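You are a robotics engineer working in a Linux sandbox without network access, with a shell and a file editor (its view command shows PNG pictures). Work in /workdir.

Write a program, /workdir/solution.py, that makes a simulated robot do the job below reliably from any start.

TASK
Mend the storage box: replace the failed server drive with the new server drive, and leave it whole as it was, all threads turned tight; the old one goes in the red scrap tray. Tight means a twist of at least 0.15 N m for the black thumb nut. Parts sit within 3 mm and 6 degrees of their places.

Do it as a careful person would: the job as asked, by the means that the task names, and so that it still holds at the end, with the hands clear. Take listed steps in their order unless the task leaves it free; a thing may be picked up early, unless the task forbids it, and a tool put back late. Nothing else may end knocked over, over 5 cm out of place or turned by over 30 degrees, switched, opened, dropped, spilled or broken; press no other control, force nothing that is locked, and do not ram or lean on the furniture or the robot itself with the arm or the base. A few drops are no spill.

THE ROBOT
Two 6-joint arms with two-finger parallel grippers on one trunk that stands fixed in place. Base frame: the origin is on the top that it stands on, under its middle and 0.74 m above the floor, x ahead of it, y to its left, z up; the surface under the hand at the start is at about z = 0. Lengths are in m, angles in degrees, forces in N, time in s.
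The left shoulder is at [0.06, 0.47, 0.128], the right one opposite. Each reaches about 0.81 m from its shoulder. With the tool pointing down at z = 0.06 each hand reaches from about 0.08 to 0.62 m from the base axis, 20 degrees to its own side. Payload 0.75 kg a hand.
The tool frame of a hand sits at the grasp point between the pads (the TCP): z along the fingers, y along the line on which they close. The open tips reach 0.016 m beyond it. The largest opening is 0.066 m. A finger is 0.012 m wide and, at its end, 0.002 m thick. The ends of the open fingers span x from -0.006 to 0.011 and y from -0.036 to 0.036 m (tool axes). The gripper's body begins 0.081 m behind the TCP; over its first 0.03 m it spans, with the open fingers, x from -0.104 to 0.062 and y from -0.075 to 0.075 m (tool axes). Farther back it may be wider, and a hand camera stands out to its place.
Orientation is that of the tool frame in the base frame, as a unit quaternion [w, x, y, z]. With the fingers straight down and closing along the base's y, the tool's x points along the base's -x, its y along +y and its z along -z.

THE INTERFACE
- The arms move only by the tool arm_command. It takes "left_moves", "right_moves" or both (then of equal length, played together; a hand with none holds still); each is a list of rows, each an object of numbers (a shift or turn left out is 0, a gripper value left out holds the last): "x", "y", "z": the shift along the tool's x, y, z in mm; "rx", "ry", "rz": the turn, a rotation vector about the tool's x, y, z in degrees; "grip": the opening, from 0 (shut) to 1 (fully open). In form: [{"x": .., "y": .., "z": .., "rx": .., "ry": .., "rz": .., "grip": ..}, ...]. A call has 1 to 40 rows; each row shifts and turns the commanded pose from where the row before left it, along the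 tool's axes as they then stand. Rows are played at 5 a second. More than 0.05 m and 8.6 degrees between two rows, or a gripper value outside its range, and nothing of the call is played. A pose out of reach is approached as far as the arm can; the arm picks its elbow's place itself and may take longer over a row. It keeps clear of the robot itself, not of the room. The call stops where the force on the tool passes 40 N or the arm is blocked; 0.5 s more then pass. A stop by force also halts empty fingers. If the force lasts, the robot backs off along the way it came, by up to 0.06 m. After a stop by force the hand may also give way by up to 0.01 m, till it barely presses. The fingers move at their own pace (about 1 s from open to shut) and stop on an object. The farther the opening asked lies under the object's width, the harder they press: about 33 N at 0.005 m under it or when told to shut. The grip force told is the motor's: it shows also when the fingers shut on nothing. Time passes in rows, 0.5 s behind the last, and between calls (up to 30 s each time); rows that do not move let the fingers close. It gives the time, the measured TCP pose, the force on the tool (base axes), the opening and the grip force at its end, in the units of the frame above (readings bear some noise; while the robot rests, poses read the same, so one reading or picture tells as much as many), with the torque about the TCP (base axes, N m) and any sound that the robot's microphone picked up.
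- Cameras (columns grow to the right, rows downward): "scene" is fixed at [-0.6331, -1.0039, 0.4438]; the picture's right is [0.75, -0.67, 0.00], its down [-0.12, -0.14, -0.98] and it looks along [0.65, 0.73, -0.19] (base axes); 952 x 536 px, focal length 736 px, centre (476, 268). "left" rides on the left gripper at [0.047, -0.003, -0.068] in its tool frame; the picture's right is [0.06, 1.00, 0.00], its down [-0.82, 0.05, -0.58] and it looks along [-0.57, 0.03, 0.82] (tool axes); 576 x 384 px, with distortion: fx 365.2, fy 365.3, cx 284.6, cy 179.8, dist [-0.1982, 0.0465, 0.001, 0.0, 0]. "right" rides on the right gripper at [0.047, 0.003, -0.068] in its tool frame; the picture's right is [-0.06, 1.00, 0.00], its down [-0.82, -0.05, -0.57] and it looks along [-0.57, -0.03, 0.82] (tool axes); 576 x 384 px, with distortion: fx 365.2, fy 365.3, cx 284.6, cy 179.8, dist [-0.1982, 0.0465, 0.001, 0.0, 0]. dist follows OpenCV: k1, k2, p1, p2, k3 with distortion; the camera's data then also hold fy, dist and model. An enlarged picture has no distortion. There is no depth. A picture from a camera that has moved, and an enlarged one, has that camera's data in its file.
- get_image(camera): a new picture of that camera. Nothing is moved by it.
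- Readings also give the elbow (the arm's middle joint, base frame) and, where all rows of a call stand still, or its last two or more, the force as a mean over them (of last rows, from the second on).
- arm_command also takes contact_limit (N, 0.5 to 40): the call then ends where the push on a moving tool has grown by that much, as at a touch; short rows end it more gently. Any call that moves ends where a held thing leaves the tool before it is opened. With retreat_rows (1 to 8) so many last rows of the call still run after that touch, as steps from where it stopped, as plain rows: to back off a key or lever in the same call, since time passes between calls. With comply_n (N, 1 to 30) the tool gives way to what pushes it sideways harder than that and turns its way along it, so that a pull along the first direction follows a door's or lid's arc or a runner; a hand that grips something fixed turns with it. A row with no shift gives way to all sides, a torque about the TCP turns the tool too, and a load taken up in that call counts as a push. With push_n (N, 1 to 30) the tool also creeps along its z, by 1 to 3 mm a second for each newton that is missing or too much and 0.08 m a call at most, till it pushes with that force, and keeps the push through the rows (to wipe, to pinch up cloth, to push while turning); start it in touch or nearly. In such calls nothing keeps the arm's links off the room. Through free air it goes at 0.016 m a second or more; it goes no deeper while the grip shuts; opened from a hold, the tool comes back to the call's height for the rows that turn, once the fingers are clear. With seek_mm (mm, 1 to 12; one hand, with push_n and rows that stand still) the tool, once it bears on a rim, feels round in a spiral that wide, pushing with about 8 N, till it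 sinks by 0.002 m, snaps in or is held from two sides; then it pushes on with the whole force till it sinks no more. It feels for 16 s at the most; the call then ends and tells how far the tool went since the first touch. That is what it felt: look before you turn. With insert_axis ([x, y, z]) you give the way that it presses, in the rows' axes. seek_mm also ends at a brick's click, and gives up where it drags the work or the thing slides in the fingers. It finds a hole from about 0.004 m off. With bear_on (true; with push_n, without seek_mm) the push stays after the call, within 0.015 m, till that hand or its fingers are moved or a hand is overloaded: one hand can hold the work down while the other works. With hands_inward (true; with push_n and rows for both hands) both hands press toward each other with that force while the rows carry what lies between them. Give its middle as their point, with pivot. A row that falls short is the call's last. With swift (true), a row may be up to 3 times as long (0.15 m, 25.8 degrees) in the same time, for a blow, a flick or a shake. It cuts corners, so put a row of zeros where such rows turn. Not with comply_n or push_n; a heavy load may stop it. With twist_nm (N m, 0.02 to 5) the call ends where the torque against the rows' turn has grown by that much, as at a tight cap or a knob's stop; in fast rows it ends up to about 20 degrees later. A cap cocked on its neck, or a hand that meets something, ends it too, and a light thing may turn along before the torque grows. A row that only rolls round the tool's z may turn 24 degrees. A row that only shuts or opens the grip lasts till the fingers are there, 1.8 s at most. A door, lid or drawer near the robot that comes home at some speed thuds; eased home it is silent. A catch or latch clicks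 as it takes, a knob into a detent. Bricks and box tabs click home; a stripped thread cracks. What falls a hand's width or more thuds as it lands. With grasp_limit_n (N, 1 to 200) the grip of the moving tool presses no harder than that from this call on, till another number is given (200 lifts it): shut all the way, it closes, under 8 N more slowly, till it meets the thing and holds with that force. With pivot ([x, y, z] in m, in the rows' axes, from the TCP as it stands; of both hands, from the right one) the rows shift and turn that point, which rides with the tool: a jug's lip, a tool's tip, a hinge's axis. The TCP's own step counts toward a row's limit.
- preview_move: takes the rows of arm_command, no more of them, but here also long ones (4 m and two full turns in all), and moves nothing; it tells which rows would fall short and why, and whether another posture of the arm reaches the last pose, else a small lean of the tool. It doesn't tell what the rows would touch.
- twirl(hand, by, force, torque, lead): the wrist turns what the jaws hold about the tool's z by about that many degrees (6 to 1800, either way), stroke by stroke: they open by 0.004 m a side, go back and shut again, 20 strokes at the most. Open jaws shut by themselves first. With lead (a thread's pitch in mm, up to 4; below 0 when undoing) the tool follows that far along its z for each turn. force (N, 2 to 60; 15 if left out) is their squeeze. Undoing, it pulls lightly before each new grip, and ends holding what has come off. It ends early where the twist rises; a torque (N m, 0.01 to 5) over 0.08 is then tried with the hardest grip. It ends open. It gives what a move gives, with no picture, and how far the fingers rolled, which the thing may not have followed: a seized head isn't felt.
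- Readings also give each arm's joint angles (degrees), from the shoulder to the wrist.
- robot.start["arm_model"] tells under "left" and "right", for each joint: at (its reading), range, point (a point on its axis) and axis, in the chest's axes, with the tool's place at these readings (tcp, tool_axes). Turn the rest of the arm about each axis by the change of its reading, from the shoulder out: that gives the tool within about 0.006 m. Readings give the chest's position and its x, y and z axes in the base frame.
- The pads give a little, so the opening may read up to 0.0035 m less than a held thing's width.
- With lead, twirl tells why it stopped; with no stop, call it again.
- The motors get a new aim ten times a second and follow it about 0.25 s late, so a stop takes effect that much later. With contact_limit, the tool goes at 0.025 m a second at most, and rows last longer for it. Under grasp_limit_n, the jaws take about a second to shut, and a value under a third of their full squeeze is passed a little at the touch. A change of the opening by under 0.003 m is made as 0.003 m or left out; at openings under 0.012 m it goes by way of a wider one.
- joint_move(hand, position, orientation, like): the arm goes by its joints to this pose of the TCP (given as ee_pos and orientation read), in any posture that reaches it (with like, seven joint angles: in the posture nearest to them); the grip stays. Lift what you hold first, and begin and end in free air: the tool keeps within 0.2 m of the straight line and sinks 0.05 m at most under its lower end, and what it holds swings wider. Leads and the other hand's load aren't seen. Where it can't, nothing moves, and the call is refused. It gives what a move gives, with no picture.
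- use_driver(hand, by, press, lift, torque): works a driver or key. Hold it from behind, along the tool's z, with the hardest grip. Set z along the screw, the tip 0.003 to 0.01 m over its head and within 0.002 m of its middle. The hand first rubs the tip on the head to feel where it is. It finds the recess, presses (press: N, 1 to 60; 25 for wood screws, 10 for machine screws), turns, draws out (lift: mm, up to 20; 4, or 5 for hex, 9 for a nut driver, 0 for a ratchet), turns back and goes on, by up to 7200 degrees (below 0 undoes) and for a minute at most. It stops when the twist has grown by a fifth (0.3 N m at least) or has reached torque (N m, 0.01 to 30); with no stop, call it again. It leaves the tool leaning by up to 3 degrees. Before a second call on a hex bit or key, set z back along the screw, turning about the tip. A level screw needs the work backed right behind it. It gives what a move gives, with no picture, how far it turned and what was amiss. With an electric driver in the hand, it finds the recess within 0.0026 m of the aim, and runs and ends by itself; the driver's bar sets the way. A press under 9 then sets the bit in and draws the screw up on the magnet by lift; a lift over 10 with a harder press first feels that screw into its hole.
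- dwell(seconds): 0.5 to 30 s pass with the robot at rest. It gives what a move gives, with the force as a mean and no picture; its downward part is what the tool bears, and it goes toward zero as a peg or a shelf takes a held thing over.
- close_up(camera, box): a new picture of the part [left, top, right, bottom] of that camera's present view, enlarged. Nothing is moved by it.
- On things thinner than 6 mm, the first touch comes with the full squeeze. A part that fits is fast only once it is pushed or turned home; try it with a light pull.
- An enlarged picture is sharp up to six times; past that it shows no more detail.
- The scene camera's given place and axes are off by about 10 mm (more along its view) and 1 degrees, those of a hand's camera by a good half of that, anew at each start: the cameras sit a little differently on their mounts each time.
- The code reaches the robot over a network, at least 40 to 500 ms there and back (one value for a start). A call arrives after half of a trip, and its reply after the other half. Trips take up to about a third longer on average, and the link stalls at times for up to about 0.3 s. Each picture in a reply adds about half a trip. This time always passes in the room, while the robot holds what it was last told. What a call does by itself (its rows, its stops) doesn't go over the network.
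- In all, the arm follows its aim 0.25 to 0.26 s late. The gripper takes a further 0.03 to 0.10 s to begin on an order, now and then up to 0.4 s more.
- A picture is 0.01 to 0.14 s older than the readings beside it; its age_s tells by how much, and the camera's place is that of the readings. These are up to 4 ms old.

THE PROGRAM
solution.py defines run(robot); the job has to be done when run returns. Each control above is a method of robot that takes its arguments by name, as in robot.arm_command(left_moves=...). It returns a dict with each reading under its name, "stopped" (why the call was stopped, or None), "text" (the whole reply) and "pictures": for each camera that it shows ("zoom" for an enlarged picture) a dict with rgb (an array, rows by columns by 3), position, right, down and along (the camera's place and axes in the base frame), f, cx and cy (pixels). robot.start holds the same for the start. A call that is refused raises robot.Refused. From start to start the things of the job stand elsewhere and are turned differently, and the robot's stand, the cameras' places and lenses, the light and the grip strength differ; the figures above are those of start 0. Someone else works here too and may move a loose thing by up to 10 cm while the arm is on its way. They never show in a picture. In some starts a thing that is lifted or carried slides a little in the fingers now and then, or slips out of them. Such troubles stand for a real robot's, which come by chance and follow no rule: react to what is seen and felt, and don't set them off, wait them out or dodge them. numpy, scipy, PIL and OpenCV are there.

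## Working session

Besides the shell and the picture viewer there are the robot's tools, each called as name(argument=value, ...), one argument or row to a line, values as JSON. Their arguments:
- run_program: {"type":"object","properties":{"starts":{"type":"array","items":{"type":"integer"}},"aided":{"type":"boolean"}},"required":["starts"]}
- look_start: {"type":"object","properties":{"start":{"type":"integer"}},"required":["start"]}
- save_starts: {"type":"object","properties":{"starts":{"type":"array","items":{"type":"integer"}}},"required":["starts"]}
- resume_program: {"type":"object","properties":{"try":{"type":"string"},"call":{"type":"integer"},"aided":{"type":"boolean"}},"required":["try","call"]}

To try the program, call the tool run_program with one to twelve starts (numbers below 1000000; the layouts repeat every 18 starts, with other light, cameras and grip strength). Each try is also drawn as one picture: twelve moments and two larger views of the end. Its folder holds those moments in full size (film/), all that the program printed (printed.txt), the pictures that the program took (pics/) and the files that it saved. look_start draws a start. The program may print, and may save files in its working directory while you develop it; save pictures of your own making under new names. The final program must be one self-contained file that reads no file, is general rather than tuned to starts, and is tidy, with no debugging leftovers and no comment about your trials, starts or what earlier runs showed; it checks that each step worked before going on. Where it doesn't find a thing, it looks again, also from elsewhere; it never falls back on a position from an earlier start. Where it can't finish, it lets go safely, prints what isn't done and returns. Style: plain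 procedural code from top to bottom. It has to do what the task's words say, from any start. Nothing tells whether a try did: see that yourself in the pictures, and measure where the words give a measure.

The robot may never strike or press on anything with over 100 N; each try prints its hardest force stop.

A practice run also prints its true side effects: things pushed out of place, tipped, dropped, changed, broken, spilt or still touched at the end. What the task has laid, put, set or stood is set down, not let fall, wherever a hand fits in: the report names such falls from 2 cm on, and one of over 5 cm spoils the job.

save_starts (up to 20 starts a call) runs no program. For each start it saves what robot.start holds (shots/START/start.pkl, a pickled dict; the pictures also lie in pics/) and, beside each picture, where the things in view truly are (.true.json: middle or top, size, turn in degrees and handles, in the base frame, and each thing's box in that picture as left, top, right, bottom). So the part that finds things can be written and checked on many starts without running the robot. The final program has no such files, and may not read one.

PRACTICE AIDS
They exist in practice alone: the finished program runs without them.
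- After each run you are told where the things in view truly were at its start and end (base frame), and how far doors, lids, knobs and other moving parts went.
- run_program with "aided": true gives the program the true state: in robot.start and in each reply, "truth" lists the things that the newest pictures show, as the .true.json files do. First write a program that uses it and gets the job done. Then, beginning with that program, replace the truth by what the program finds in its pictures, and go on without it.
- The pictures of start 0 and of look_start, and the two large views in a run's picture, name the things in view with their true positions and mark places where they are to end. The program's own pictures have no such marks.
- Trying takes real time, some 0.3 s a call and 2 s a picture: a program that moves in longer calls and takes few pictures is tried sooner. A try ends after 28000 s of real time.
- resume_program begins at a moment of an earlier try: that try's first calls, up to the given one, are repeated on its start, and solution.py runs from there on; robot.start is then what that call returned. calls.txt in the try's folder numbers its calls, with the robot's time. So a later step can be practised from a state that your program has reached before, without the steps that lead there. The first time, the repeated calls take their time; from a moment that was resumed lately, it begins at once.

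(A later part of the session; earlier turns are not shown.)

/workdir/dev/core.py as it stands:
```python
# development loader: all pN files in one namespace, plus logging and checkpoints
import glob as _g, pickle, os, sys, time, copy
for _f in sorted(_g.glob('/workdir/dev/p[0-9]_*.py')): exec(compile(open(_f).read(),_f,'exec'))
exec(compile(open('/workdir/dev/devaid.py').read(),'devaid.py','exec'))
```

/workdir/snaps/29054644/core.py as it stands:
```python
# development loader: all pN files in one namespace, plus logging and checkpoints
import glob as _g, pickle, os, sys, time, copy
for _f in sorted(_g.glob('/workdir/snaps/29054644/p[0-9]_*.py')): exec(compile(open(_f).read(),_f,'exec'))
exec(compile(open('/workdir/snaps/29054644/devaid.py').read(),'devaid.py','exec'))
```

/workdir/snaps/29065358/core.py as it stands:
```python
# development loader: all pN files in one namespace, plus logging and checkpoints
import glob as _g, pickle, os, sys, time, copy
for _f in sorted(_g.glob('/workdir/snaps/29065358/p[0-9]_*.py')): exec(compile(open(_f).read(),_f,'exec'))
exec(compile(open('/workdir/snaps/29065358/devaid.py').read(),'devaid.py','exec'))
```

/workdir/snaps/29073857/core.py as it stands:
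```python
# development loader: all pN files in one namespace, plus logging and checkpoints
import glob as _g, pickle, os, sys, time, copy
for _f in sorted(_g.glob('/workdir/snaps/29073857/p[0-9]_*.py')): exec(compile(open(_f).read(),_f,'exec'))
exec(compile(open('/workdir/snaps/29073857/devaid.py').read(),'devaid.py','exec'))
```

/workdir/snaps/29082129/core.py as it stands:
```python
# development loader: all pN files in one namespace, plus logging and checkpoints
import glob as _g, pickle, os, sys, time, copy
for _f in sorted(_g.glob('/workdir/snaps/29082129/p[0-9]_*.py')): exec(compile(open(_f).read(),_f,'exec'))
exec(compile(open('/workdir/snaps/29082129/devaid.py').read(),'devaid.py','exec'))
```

```bash
cd /workdir; ls dev; wc -l dev/p*.py; cat dev/snap.sh
```

```text
__pycache__
build.py
core.py
ctl.py
devaid.py
ed.py
fit.py
hoodfits.pkl
kin.py
layouts.py
maps
p1_geom.py
p2_model.py
p3_see.py
p4_filter.py
p5_move.py
p6_find.py
p7_plan.py
p8_skills.py
p9_job.py
plot.py
r_bridge.py
rb.py
refine.py
sh.py
snap.sh
sp.py
stub.py
t_all.py
t_cls.py
t_col.py
t_crop.py
t_dims.py
t_ease.py
t_ends.py
t_err.py
t_ev.py
t_find.py
t_finger.py
t_fit.py
t_grip.py
t_hb.py
t_hood.py
t_k.py
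t_low.py
t_map.py
t_plan.py
t_press.py
t_r14.py
t_reach.py
t_route.py
t_score.py
t_slides.py
t_spot.py
t_sum.py
viz.py
x1.py
  128 dev/p1_geom.py
  115 dev/p2_model.py
  217 dev/p3_see.py
  152 dev/p4_filter.py
  177 dev/p5_move.py
  152 dev/p6_find.py
  259 dev/p7_plan.py
  522 dev/p8_skills.py
   93 dev/p9_job.py
   10 dev/plot.py
 1825 total
#!/bin/bash
# freezes the dev code and points solution.py at it; $1 = extra python line(s) put into run()
D=/workdir/snaps/$(date +%d%H%M%S); mkdir -p $D; cp /workdir/dev/p[0-9]_*.py /workdir/dev/devaid.py $D/
sed "s#/workdir/dev/#$D/#g" /workdir/dev/core.py > $D/core.py
cat > /workdir/solution.py <<EOT
import sys; sys.path.insert(0,'$D')
from core import *
import core
def run(robot):
    ${1:-job(Spy(robot))}
EOT
echo $D
```

```bash
cd /workdir/dev; cat p1_geom.py p2_model.py p3_see.py
```

```text
"""Replace the failed drive of the storage box and put the box together again.

The hand cameras do all the finding. Every picture is matched against edge models of the parts, and a
Kalman filter keeps both the places of the parts and the errors of the arms' readings up to date.
Lengths are in metres and angles in degrees; small offsets are six numbers in millimetres and degrees.
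"""
import itertools

import cv2
import numpy as np
from scipy.spatial.transform import Rotation

SIDE = {"left": 1, "right": -1}
OTHER = {"left": "right", "right": "left"}
UPPER_ARM, FOREARM, HAND, ELBOW_BEND = 0.30594, 0.3, 0.1998, 11.31
JOINT_LOW = np.array([-100, -95, 27, -150, 12, -171])
JOINT_HIGH = np.array([100, 66, 165, 150, 122, 171])
ORIGIN = np.zeros(3)

S = {}  # all that the program knows during a run


class Trouble(Exception):
    """A step could not be done."""


# ---------------------------------------------------------------- geometry

def rot(vector):
    return cv2.Rodrigues(np.radians(np.asarray(vector, float)))[0]


def rotvec(R):
    return Rotation.from_matrix(R).as_rotvec(degrees=True)


def frame(place=ORIGIN, R=None):
    T = np.eye(4)
    T[:3, 3] = place
    if R is not None:
        T[:3, :3] = R
    return T


def flat(x, y, yaw, z=0.0):
    return frame([x, y, z], rot([0, 0, yaw]))


def inv(T):
    return frame(-T[:3, :3].T @ T[:3, 3], T[:3, :3].T)


def apply(T, points):
    return np.asarray(points, float) @ T[:3, :3].T + T[:3, 3]


def unit(v):
    return v / (np.linalg.norm(v, axis=-1, keepdims=True) + 1e-12)


def heading(T):
    return np.degrees(np.arctan2(T[1, 0], T[0, 0]))


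def raised(T, height):
    return frame([0, 0, height]) @ T


def gap(A, B):
    """How far A lies from B, in base axes."""
    return np.r_[(A[:3, 3] - B[:3, 3]) * 1000, rotvec(A[:3, :3] @ B[:3, :3].T)]


def nudge(x, centre=ORIGIN):
    """The small motion x, turning about centre."""
    R = rot(x[3:])
    return frame(centre - R @ centre + np.asarray(x[:3]) / 1000, R)


def offset(A, B, centre=ORIGIN):
    """The nudge that takes A to B, in A's axes."""
    M = inv(A) @ B
    return np.r_[(apply(M, centre) - centre) * 1000, rotvec(M[:3, :3])]


def between(A, B, share):
    turn = rotvec(A[:3, :3].T @ B[:3, :3])
    return frame(A[:3, 3] + share * (B[:3, 3] - A[:3, 3]), A[:3, :3] @ rot(share * turn))


def downward(place, yaw, lean=0.0):
    """A tool pose with the camera looking toward yaw; lean swings the wrist back to the camera's side."""
    return frame(place, rot([0, 0, yaw]) @ rot([0, -lean, 0]) @ np.diag([-1, 1, -1]))


def shoulder(hand):
    return np.array([0.06, 0.47 * SIDE[hand], 0.128])


def forward(hand, q):
    s = SIDE[hand]
    R = rot([0, 0, -s * q[0]])
    p = shoulder(hand) + R @ rot([0, q[1] + ELBOW_BEND, 0]) @ [0, 0, UPPER_ARM]
    R = R @ rot([0, q[1] + q[2], 0])
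    p = p + R @ [0, 0, FOREARM]
    R = R @ rot([0, 0, -s * q[3]]) @ rot([0, q[4], 0]) @ rot([0, 0, -s * q[5]])
    return frame(p + R @ [0, 0, HAND], R)


def inverse(hand, T):
    """Joint angles, elbow up, for a tool pose; the arm is stretched toward a pose that is too far."""
    s = SIDE[hand]
    w = T[:3, 3] - HAND * T[:3, 2] - shoulder(hand)
    d = np.clip(np.linalg.norm(w), 0.05, UPPER_ARM + FOREARM - 1e-5)
    base = -s * np.degrees(np.arctan2(w[1], w[0]))
    slope = np.degrees(np.arctan2(np.hypot(w[0], w[1]), w[2]))
    upper = slope - np.degrees(np.arccos((UPPER_ARM**2 + d * d - FOREARM**2) / (2 * UPPER_ARM * d)))
    fore = slope + np.degrees(np.arccos((FOREARM**2 + d * d - UPPER_ARM**2) / (2 * FOREARM * d)))
    M = (rot([0, 0, -s * base]) @ rot([0, fore, 0])).T @ T[:3, :3]
    wrist = np.degrees([-s * np.arctan2(M[1, 2], M[0, 2]), np.arccos(np.clip(M[2, 2], -1, 1)),
                        -s * np.arctan2(M[2, 1], -M[2, 0])])
    return np.r_[base, upper - ELBOW_BEND, fore - upper + ELBOW_BEND, wrist]


def joint_jacobian(hand, q):
    T = forward(hand, q)
    return np.array([gap(forward(hand, q + e), T) * 100 for e in np.eye(6) * 0.01]).T


# ---------------------------------------------------------------- models of the parts, in millimetres
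# The box's frame: x along it, to the right for one who faces its front; y to its back; z up from the table.

TONE = {"dark": 0.1, "blue": 0.4, "red": 0.4, "orange": 0.45, "grey": 0.5, "table": 0.6, "light": 0.9}
FINGER = np.array([[15.1, 26.3, -28], [8.6, -0.23, 15], [-2.7, 0.33, 16.4], [-16.7, 3.43, -33]]) / 1000
KNUCKLE = np.array([[-24, 5, -58], [-10, 60, -60], [22, 60, -50], [22, 45, -28]]) / 1000
FIT_FLOOR = np.array([0.15, 0.15, 0.15, 0.08, 0.08, 0.08])  # no match is trusted further than this
DEPTH_FLOOR = 0.005  # nor, along the line of sight, further than this share of the distance
ROD = 0.09


def box(x0, x1, y0, y1, z0, z1, colour):
    return "box", np.array([min(x0, x1), min(y0, y1), z0, max(x0, x1), max(y0, y1), z1]) / 1000, colour


def lump(*sizes):
    """A box with rounded edges: it hides things, but its outline is too vague to measure by."""
    return ("lump",) + box(*sizes)[1:]


def cylinder(x, y, radius, z0, z1, colour):
    return "cylinder", np.array([x, y, radius, z0, z1]) / 1000, colour


def disc(x, y, radius, z, colour):
    return "disc", np.array([x, y, radius, z - 0.02, z + 0.02]) / 1000, colour


def basin(x, y, wall, floor, height, colour):
    return ([box(-x, x, (y - wall) * s, y * s, 0, height, colour) for s in BOTH]
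            + [box((x - wall) * s, x * s, -y, y, 0, height, colour) for s in BOTH]
            + [box(1 - x, x - 1, 1 - y, y - 1, 0, floor, colour)])


def drive(stripe):
    return [box(-7.5, 7.5, -35, 35, 0, 100, "dark"), box(7.4, 7.55, -35, 35, 0, 99.9, "grey"),
            box(-6.1, 6.1, -31, 31, 99.9, 100.05, stripe)]


def gripper(opening):
    y = 500 * opening
    fingers = [box(-x, x, -y - wide, y + wide, z0, z1, "dark") for x, wide, z0, z1 in ((24, 33, -81, -20), (14, 21, -20, 0), (11, 9, 0, 16))]
    rail, wrist = box(-42, 42, -75, 75, -115, -78, "dark"), box(-45, 45, -45, 45, -230, -115, "dark")
    return fingers + [rail, wrist, box(-108, -30, -30, 30, -165, -90, "dark"), box(25, 66, -22, 22, -100, -60, "dark")]


def shifted(solids, T):
    """The solids of a part that sits squarely at T."""
    moved = []
    for kind, g, colour in solids:
        if len(g) == 6:
            corners = apply(frame(T[:3, 3], np.round(T[:3, :3])), g.reshape(2, 3))
            moved.append((kind, np.r_[corners.min(0), corners.max(0)], colour))
        else:
            moved.append((kind, np.r_[apply(T, [g[0], g[1], 0])[:2], g[2], g[3:] + T[2, 3]], colour))
    return moved


def bounds(solid):
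    g = solid[1]
    return g.reshape(2, 3) if len(g) == 6 else np.array([np.r_[g[:2] - g[2], g[3]], np.r_[g[:2] + g[2], g[4]]])


def lattice(solids, step):
    """Points that fill the solids, about a step apart."""
    return np.vstack([list(itertools.product(*[np.linspace(a, b, int((b - a) / step) + 2) for a, b in bounds(solid).T]))
                      for solid in solids])


BOTH = (1, -1)
NUTS, BAYS = ("left nut", "right nut"), ("drive 1", "drive 2", "drive 3", "drive 4")
MODEL = {
    "chassis": [box(-109.8, 109.8, -51.7, 51.7, 0, 67.5, "dark")] + [cylinder(90 * s, 0, 2.5, 67.5, 156.5, "grey") for s in BOTH],
    "hood": [box(-110, 110, -52, 52, 0, 83, "light"), lump(-36, 36, -8, 8, 101, 112, "dark")]
            + [lump(24 * s, 36 * s, -7.5, 7.5, 83, 101, "dark") for s in BOTH],
    "bridge": [box(-100, 100, -26, 26, 0, 3, "light")]
              + [box(1.2 * s, 50.6 * s, -24.8, 24.8, 3, 17.5, "dark") for s in BOTH]
              + [disc(26 * s, 0, 5.3, 17.6, "light") for s in BOTH] + [cylinder(90 * s, 0, 7.9, 3, 18, "light") for s in BOTH],
    "bar": [box(-100, 100, -12, 12, 2, 14, "orange")],
    "tray": basin(70, 85, 5, 4, 35, "red"),
    "holder": [box(-22, 22, -50, 50, 0, 4, "dark"), box(-12, 12, -40, 40, 4, 30, "dark")],
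    "old drive": drive("red"),
    **{name: drive("blue") for name in BAYS + ("new drive",)},
    **{name: [cylinder(0, 0, 11.9, 2.5, 15, "dark")] for name in NUTS},
}
SEAT = {"hood": frame([0, 0, 0.068]), "bridge": frame([0, 0, 0.130]), "bar": frame([0, 0, 0.116]),
        "left nut": frame([-ROD, 0, 0.151]), "right nut": frame([ROD, 0, 0.151]),
        **{name: frame([0.036 * k - 0.054, 0, 0.016]) for k, name in enumerate(BAYS)}}

FULL_OPENING = 0.066
GRIPPER, FOREARM_SHAPE = gripper(FULL_OPENING), [box(-35, 35, -35, 35, -300, 30, "dark")]
GRIPPER_POINTS, FOREARM_POINTS = lattice(GRIPPER, 0.03), lattice(FOREARM_SHAPE, 0.04)

# How each part is taken: the grasp point's height over its foot, the tool's turns and leans, how far aside of the middle
# it may be held at need, the opening before the grip, the width in it, and the lift that frees the part from the box.
GRIP = {
    "hood": dict(height=0.103, turns=(0, 180), leans=(0, 10, 20, 30, -10), aside=0, opening=0.045, width=0.0147, lift=0.10),
    "bridge": dict(height=0.0195, turns=(0, 180), leans=(0, 10, -10), aside=0.026, opening=0.066, width=0.05, lift=0.04),
    "bar": dict(height=0.0185, turns=(0, 180), leans=(0, 10, -10), aside=0.06, opening=0.04, width=0.023, lift=0.055),
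    **{name: dict(height=0.096, turns=(90, -90), leans=(0, 10, 20, 30, -10), aside=0, opening=0.024, width=0.0145, lift=0.11)
       for name in ("old drive", "new drive")},
    **{name: dict(height=0.0195, turns=range(0, 360, 30), leans=(0,), aside=0, opening=0.04, width=0.022, lift=0.02)
       for name in NUTS},
}
PAD = 0.01  # how far beyond the TCP the pads bear on a part
FULL_TRAY = [box(-45, 45, -70, 70, 0, 105, "red")]  # the room that the old drive may take up in the tray
OPEN_POINTS = {name: lattice(gripper(grip["opening"]), 0.025) for name, grip in GRIP.items()}
ON_RODS = {"bar": 0.039, "bridge": 0.027, "hood": 0.008}  # how far over its seat each would lie on the rods' tips
STROKE, PITCH, TIGHT = 300, 0.0008, 0.235  # the twist aimed at has a margin over the 0.15 N m asked for

SLACK = np.array([0.04, 0.03, 0.04, 0.1, 0.07, 0.1])
STIFFNESS = np.array([0.75, 4.4, 3.6, 0.9, 1.9, 0.31])
FIXED, SEATED = np.zeros(6), np.array([0.4, 0.4, 0.2, 0.1, 0.1, 0.2])
AREA, CELL, HIGHEST = np.array([[-0.15, -1.0], [0.75, 1.0]]), 0.005, 0.28

# ---------------------------------------------------------------- matching models to pictures

def project(pic, points):
    x, y = points[..., 0] / points[..., 2], points[..., 1] / points[..., 2]
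    if pic.get("dist") is not None:
        k1, k2, p1, p2 = pic["dist"][:4]
        r2 = x * x + y * y
        g = 1 + k1 * r2 + k2 * r2 * r2
        x, y = x * g + 2 * p1 * x * y + p2 * (r2 + 2 * x * x), y * g + p1 * (r2 + 2 * y * y) + 2 * p2 * x * y
    return np.stack([pic["f"] * x + pic["cx"], pic.get("fy", pic["f"]) * y + pic["cy"]], -1)


def in_view(pic, points, border=3):
    """The pixels of points given in camera axes, and which of them the picture shows."""
    ahead = (points[..., 2] > 0.02) & (np.hypot(points[..., 0], points[..., 1]) < 1.3 * points[..., 2])
    u = project(pic, np.where(ahead[..., None], points, [0, 0, 1.0]))
    size = np.array(pic["rgb"].shape[1::-1])
    seen = ahead & (u > border).all(-1) & (u < size - 1 - border).all(-1)
    u = np.clip(u, 0, size - 1)
    if "hidden" in pic:
        seen &= pic["hidden"][u[..., 1].astype(int), u[..., 0].astype(int)] == 0
    return u, seen


def cast(solids, eye, rays):
    """Where rays from eye first meet the solids, with the number of the solid and the face that they meet."""
    reach, which, face = np.full(len(rays), np.inf), np.full(len(rays), -1), np.full(len(rays), -1)
    rays = np.where(np.abs(rays) < 1e-9, 1e-9, rays)
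    for k, (_, g, _) in enumerate(solids):
        if len(g) == 6:
            a, b = (g[:3] - eye) / rays, (g[3:] - eye) / rays
            near = np.minimum(a, b)
            enter, leave, side = near.max(1), np.maximum(a, b).min(1), near.argmax(1)
        else:
            e = eye[:2] - g[:2]
            square, along = rays[:, 0]**2 + rays[:, 1]**2, rays[:, :2] @ e
            root = along * along - square * (e @ e - g[2]**2)
            half = np.sqrt(np.maximum(root, 0))
            a, b = (g[3] - eye[2]) / rays[:, 2], (g[4] - eye[2]) / rays[:, 2]
            cap, wall = np.minimum(a, b), (-along - half) / square
            enter, side = np.maximum(cap, wall), np.where(cap > wall, 2, 3)
            leave = np.where(root > 0, np.minimum(np.maximum(a, b), (half - along) / square), -np.inf)
        hit = (enter < leave) & (enter > 0) & (enter < reach)
        reach[hit], which[hit], face[hit] = enter[hit], k, side[hit]
    return reach, which, face


def tones(solids):
    return np.array([TONE[colour] for _, _, colour in solids] + [TONE["table"]])


def outline(solids, eye, focal):
    """Points about five pixels apart along all edges of the solids, and their directions."""
    points, ways = [], []

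    def count(middle, length, least):
        return int(np.clip(length * focal / max(np.linalg.norm(middle - eye), 0.04) / 5, least, 150))

    def add_line(p, q):
        n = count((p + q) / 2, np.linalg.norm(q - p), 1)
        points.append(p + np.outer((np.arange(n) + 0.5) / n, q - p))
        ways.append(np.tile(unit(q - p), (n, 1)))

    for kind, g, _ in solids:
        if kind == "box":
            for a, i, j in itertools.product(range(3), (0, 3), (0, 3)):
                p = g[:3].copy()
                p[a - 1], p[a - 2] = g[(a - 1) % 3 + i], g[(a - 2) % 3 + j]
                add_line(p, p + np.eye(3)[a] * (g[a + 3] - g[a]))
        for z in {"cylinder": g[3:], "disc": g[4:]}.get(kind, ()):
            t = np.linspace(0, 2 * np.pi, count(np.r_[g[:2], z], 8 * g[2], 10), endpoint=False)
            points.append(np.c_[g[0] + g[2] * np.cos(t), g[1] + g[2] * np.sin(t), 0 * t + z])
            ways.append(np.c_[-np.sin(t), np.cos(t), 0 * t])
        if kind == "cylinder":
            e = eye[:2] - g[:2]
            for s in (1, -1):
                t = np.arctan2(e[1], e[0]) + s * np.arccos(min(1, g[2] / np.linalg.norm(e)))
                flank = g[:2] + g[2] * np.array([np.cos(t), np.sin(t)])
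                add_line(np.r_[flank, g[3]], np.r_[flank, g[4]])
    return np.vstack(points), np.vstack(ways)


def pixels(pic, T, points, ways):
    """The pixels of edge points, and the directions across the edges."""
    u = project(pic, apply(T, points))
    t = unit(project(pic, apply(T, points + 1e-4 * ways)) - u)
    return u, np.c_[-t[:, 1], t[:, 0]]


def visible_edges(pic, solids, T, others):
    """The edge points that should show, with the sense of their contrast and their weight."""
    eye = inv(T)[:3, 3]
    points, ways = outline(solids, eye, pic["f"])
    seen = in_view(pic, apply(T, points))[1]
    points, ways = points[seen], ways[seen]
    Q = apply(T, points)
    across = np.c_[pixels(pic, T, points, ways)[1], 0 * Q[:, 0]] * Q[:, 2:] * 1.2 / pic["f"]
    rays = np.vstack([Q, Q - across, Q + across])
    reach, which, face = cast(solids, eye, rays @ T[:3, :3])
    tone = tones(solids)[which]
    for more, pose in others:
        reach2, which, face2 = cast(more, inv(pose)[:3, 3], rays @ pose[:3, :3])
        hit = reach2 < reach
        reach[hit], tone[hit], face[hit] = reach2[hit], tones(more)[which[hit]], face2[hit] + 10
    depth = (np.minimum(reach, 99).reshape(3, -1) - 1) * np.linalg.norm(Q, axis=1)
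    contrast, face = np.diff(tone.reshape(3, -1)[1:], axis=0)[0], face.reshape(3, -1)
    keep = (depth[0] > -0.0003) & ((contrast != 0) | (face[1] != face[2]) | (np.abs(depth[1] - depth[2]) > 0.004))
    weight = np.where(contrast != 0, 1, 0.3) * np.linalg.norm(np.cross(ways, unit(points - eye)), axis=1)
    return points[keep], ways[keep], (np.sign(contrast) * (np.abs(contrast) > 0.33))[keep], weight[keep]


def edge_strength(pic, u, normals, sense, reach):
    """The strength of an edge at each half pixel along the normals."""
    if "channels" not in pic:
        r, g, b = cv2.split(cv2.GaussianBlur(pic["rgb"].astype(np.float32), (0, 0), 0.7))
        pic["channels"] = np.dstack([0.299 * r + 0.587 * g + 0.114 * b, g - (r + b) / 2, 0.7 * (r - b)])
    steps = np.arange(-reach - 1, reach + 1.01, 0.5)
    profile = 0
    for along in (-1.5, 0, 1.5):
        start = u + along * np.c_[normals[:, 1], -normals[:, 0]]
        xy = (start[:, None] + steps[None, :, None] * normals[:, None]).astype(np.float32)
        profile = profile + cv2.remap(pic["channels"], xy, None, cv2.INTER_CUBIC, borderMode=cv2.BORDER_REPLICATE) / 3
    slope = profile[:, 2:] - profile[:, :-2]
    return steps[1:-1], np.linalg.norm(slope, axis=2) * (slope[..., 0] * sense[:, None] >= 0)


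def edge_candidates(pic, u, normals, sense, reach):
    """The places and the worth of the four strongest edges along each normal."""
    steps, strength = edge_strength(pic, u, normals, sense, reach)
    a, b, c = strength[:, :-2], strength[:, 1:-1], strength[:, 2:]
    peak = np.where((b > a) & (b >= c) & (b > 2.5), b, 0)
    place = steps[1:-1] + 0.25 * (a - c) / np.minimum(a - 2 * b + c, -1e-6)
    best = np.argsort(-peak, axis=1)[:, :4]
    peak, place = np.take_along_axis(peak, best, 1), np.take_along_axis(place, best, 1)
    return np.where(peak > 0, place, 0), peak**2 / (peak**2 + 64)


def edge_jacobian(pic, T, points, normals, centre):
    u = project(pic, apply(T, points))
    moved = [project(pic, apply(T @ nudge(e, centre), points)) for e in np.eye(6) * 1e-3]
    return u, ((np.array(moved) - u) * normals).sum(2).T * 1e3


def coarse_match(pic, edges, T, centre, doubt):
    """Of many poses that the doubt allows, the one whose edges best meet those of the picture."""
    points, ways, sense, weight = edges
    u, normals = pixels(pic, T, points, ways)
    J = edge_jacobian(pic, T, points, normals, centre)[1] @ np.linalg.cholesky(doubt)
    _, spread, axes = np.linalg.svd(J / np.sqrt(len(J)), full_matrices=False)
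    reach = int(min(4 * np.linalg.norm(spread) + 4, 90))
    steps, strength = edge_strength(pic, u, normals, sense, reach)
    strength = (strength**2 / (strength**2 + 150)).astype(np.float32)
    rng, rows = np.random.default_rng(0), np.arange(len(u))
    best, scatter = np.zeros((1, 6)), np.full(6, 1.3)
    for blur in np.geomspace(max(spread[0] / 4, 1.5), 1.2, 4):
        smooth = cv2.GaussianBlur(strength, (int(blur * 6) * 2 + 1, 1), blur * 2) * weight[:, None]
        tries = np.vstack([best, best[rng.integers(len(best), size=2500)] + rng.normal(size=(2500, 6)) * scatter @ axes])
        column = np.clip(np.round((tries @ J.T - steps[0]) * 2).astype(int), 0, len(steps) - 1)
        worth = smooth[rows, column].sum(1) * (1 - 0.004 * (tries**2).sum(1))
        best, scatter = tries[np.argsort(-worth)[:25]], np.minimum(0.8, 1.2 * blur / (spread + 1e-6))
    return T @ nudge(np.linalg.cholesky(doubt) @ best[0], centre)


def match(pic, edges_at, expected, centre, doubt):
    """Fit a model's edges to a picture, starting from its expected pose in camera axes."""
    T, prior = expected, np.linalg.inv(doubt)
    edges = edges_at(T)
    if len(edges[0]) < 12:
        return None
    T = coarse_match(pic, edges, T, centre, doubt)
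    for reach, width in ((8, 2.5), (4, 1.3), (3, 0.7)):
        points, ways, sense, weight = edges_at(T)
        if len(points) < 12:
            return None
        start, normals = pixels(pic, T, points, ways)
        places, worth = edge_candidates(pic, start, normals, sense, reach)
        for _ in range(5):
            u, J = edge_jacobian(pic, T, points, normals, centre)
            miss = places - ((u - start) * normals).sum(1)[:, None]
            chance = worth * np.exp(-0.5 * (miss / width)**2)
            share = chance / (chance.sum(1, keepdims=True) + 0.15) * weight[:, None] / (6 * width**2)
            info, pull = (J.T * share.sum(1)) @ J, J.T @ (share * miss).sum(1)
            step = np.linalg.solve(info + prior, pull - prior @ offset(expected, T, centre))
            last, T = T, T @ nudge(step, centre)
    good = chance.max(1) > 0.15
    telling = weight[:, None] * J[:, :2]**2  # how much each point tells of the place along the model's x and y
    spare = 2 * telling.max(0) + 1e-9
    return {"pose": last, "info": info, "pull": pull, "score": good @ weight / weight.sum(), "count": good @ weight,
            "pixels": u, "good": good,
            "each way": ((good @ telling + spare) / (telling.sum(0) + spare)).min()}


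def finger_edges(pic, T, width):
    points, ways, sense = [], [], []
    for s in (1, -1):
        corners = FINGER * [1, s, 1] + [0, s * width / 2, 0]
        for p, q, shares in zip(corners, corners[1:], ((0.3, 0.95, 30), (0.2, 0.8, 8), (0.05, 0.95, 40))):
            points.append(p + np.outer(np.linspace(*shares), q - p))
            ways.append(np.tile(unit(q - p), (shares[2], 1)))
            sense.append(np.full(shares[2], s))
    points, ways, sense = np.vstack(points), np.vstack(ways), np.concatenate(sense)
    seen = in_view({k: v for k, v in pic.items() if k != "hidden"}, apply(T, points))[1]
    return points[seen], ways[seen], sense[seen], np.ones(seen.sum())


def finger_mask(pic, T, width):
    mask = np.zeros(pic["rgb"].shape[:2], np.uint8)
    corners = np.vstack([FINGER, KNUCKLE, FINGER[:1]])
    rim = np.vstack([np.linspace(p, q, 12) for p, q in zip(corners, corners[1:])])
    for s in (1, -1):
        Q = apply(T, rim * [1, s, 1] + [0, s * width / 2, 0])
        Q[:, 2] = np.maximum(Q[:, 2], np.hypot(Q[:, 0], Q[:, 1]) / 1.5)
        cv2.fillPoly(mask, [np.round(project(pic, Q)).astype(np.int32)], 1)
    grow = 2 * int(pic["f"] / 73) + 1
    return cv2.dilate(mask, np.ones((grow, grow), np.uint8))
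```

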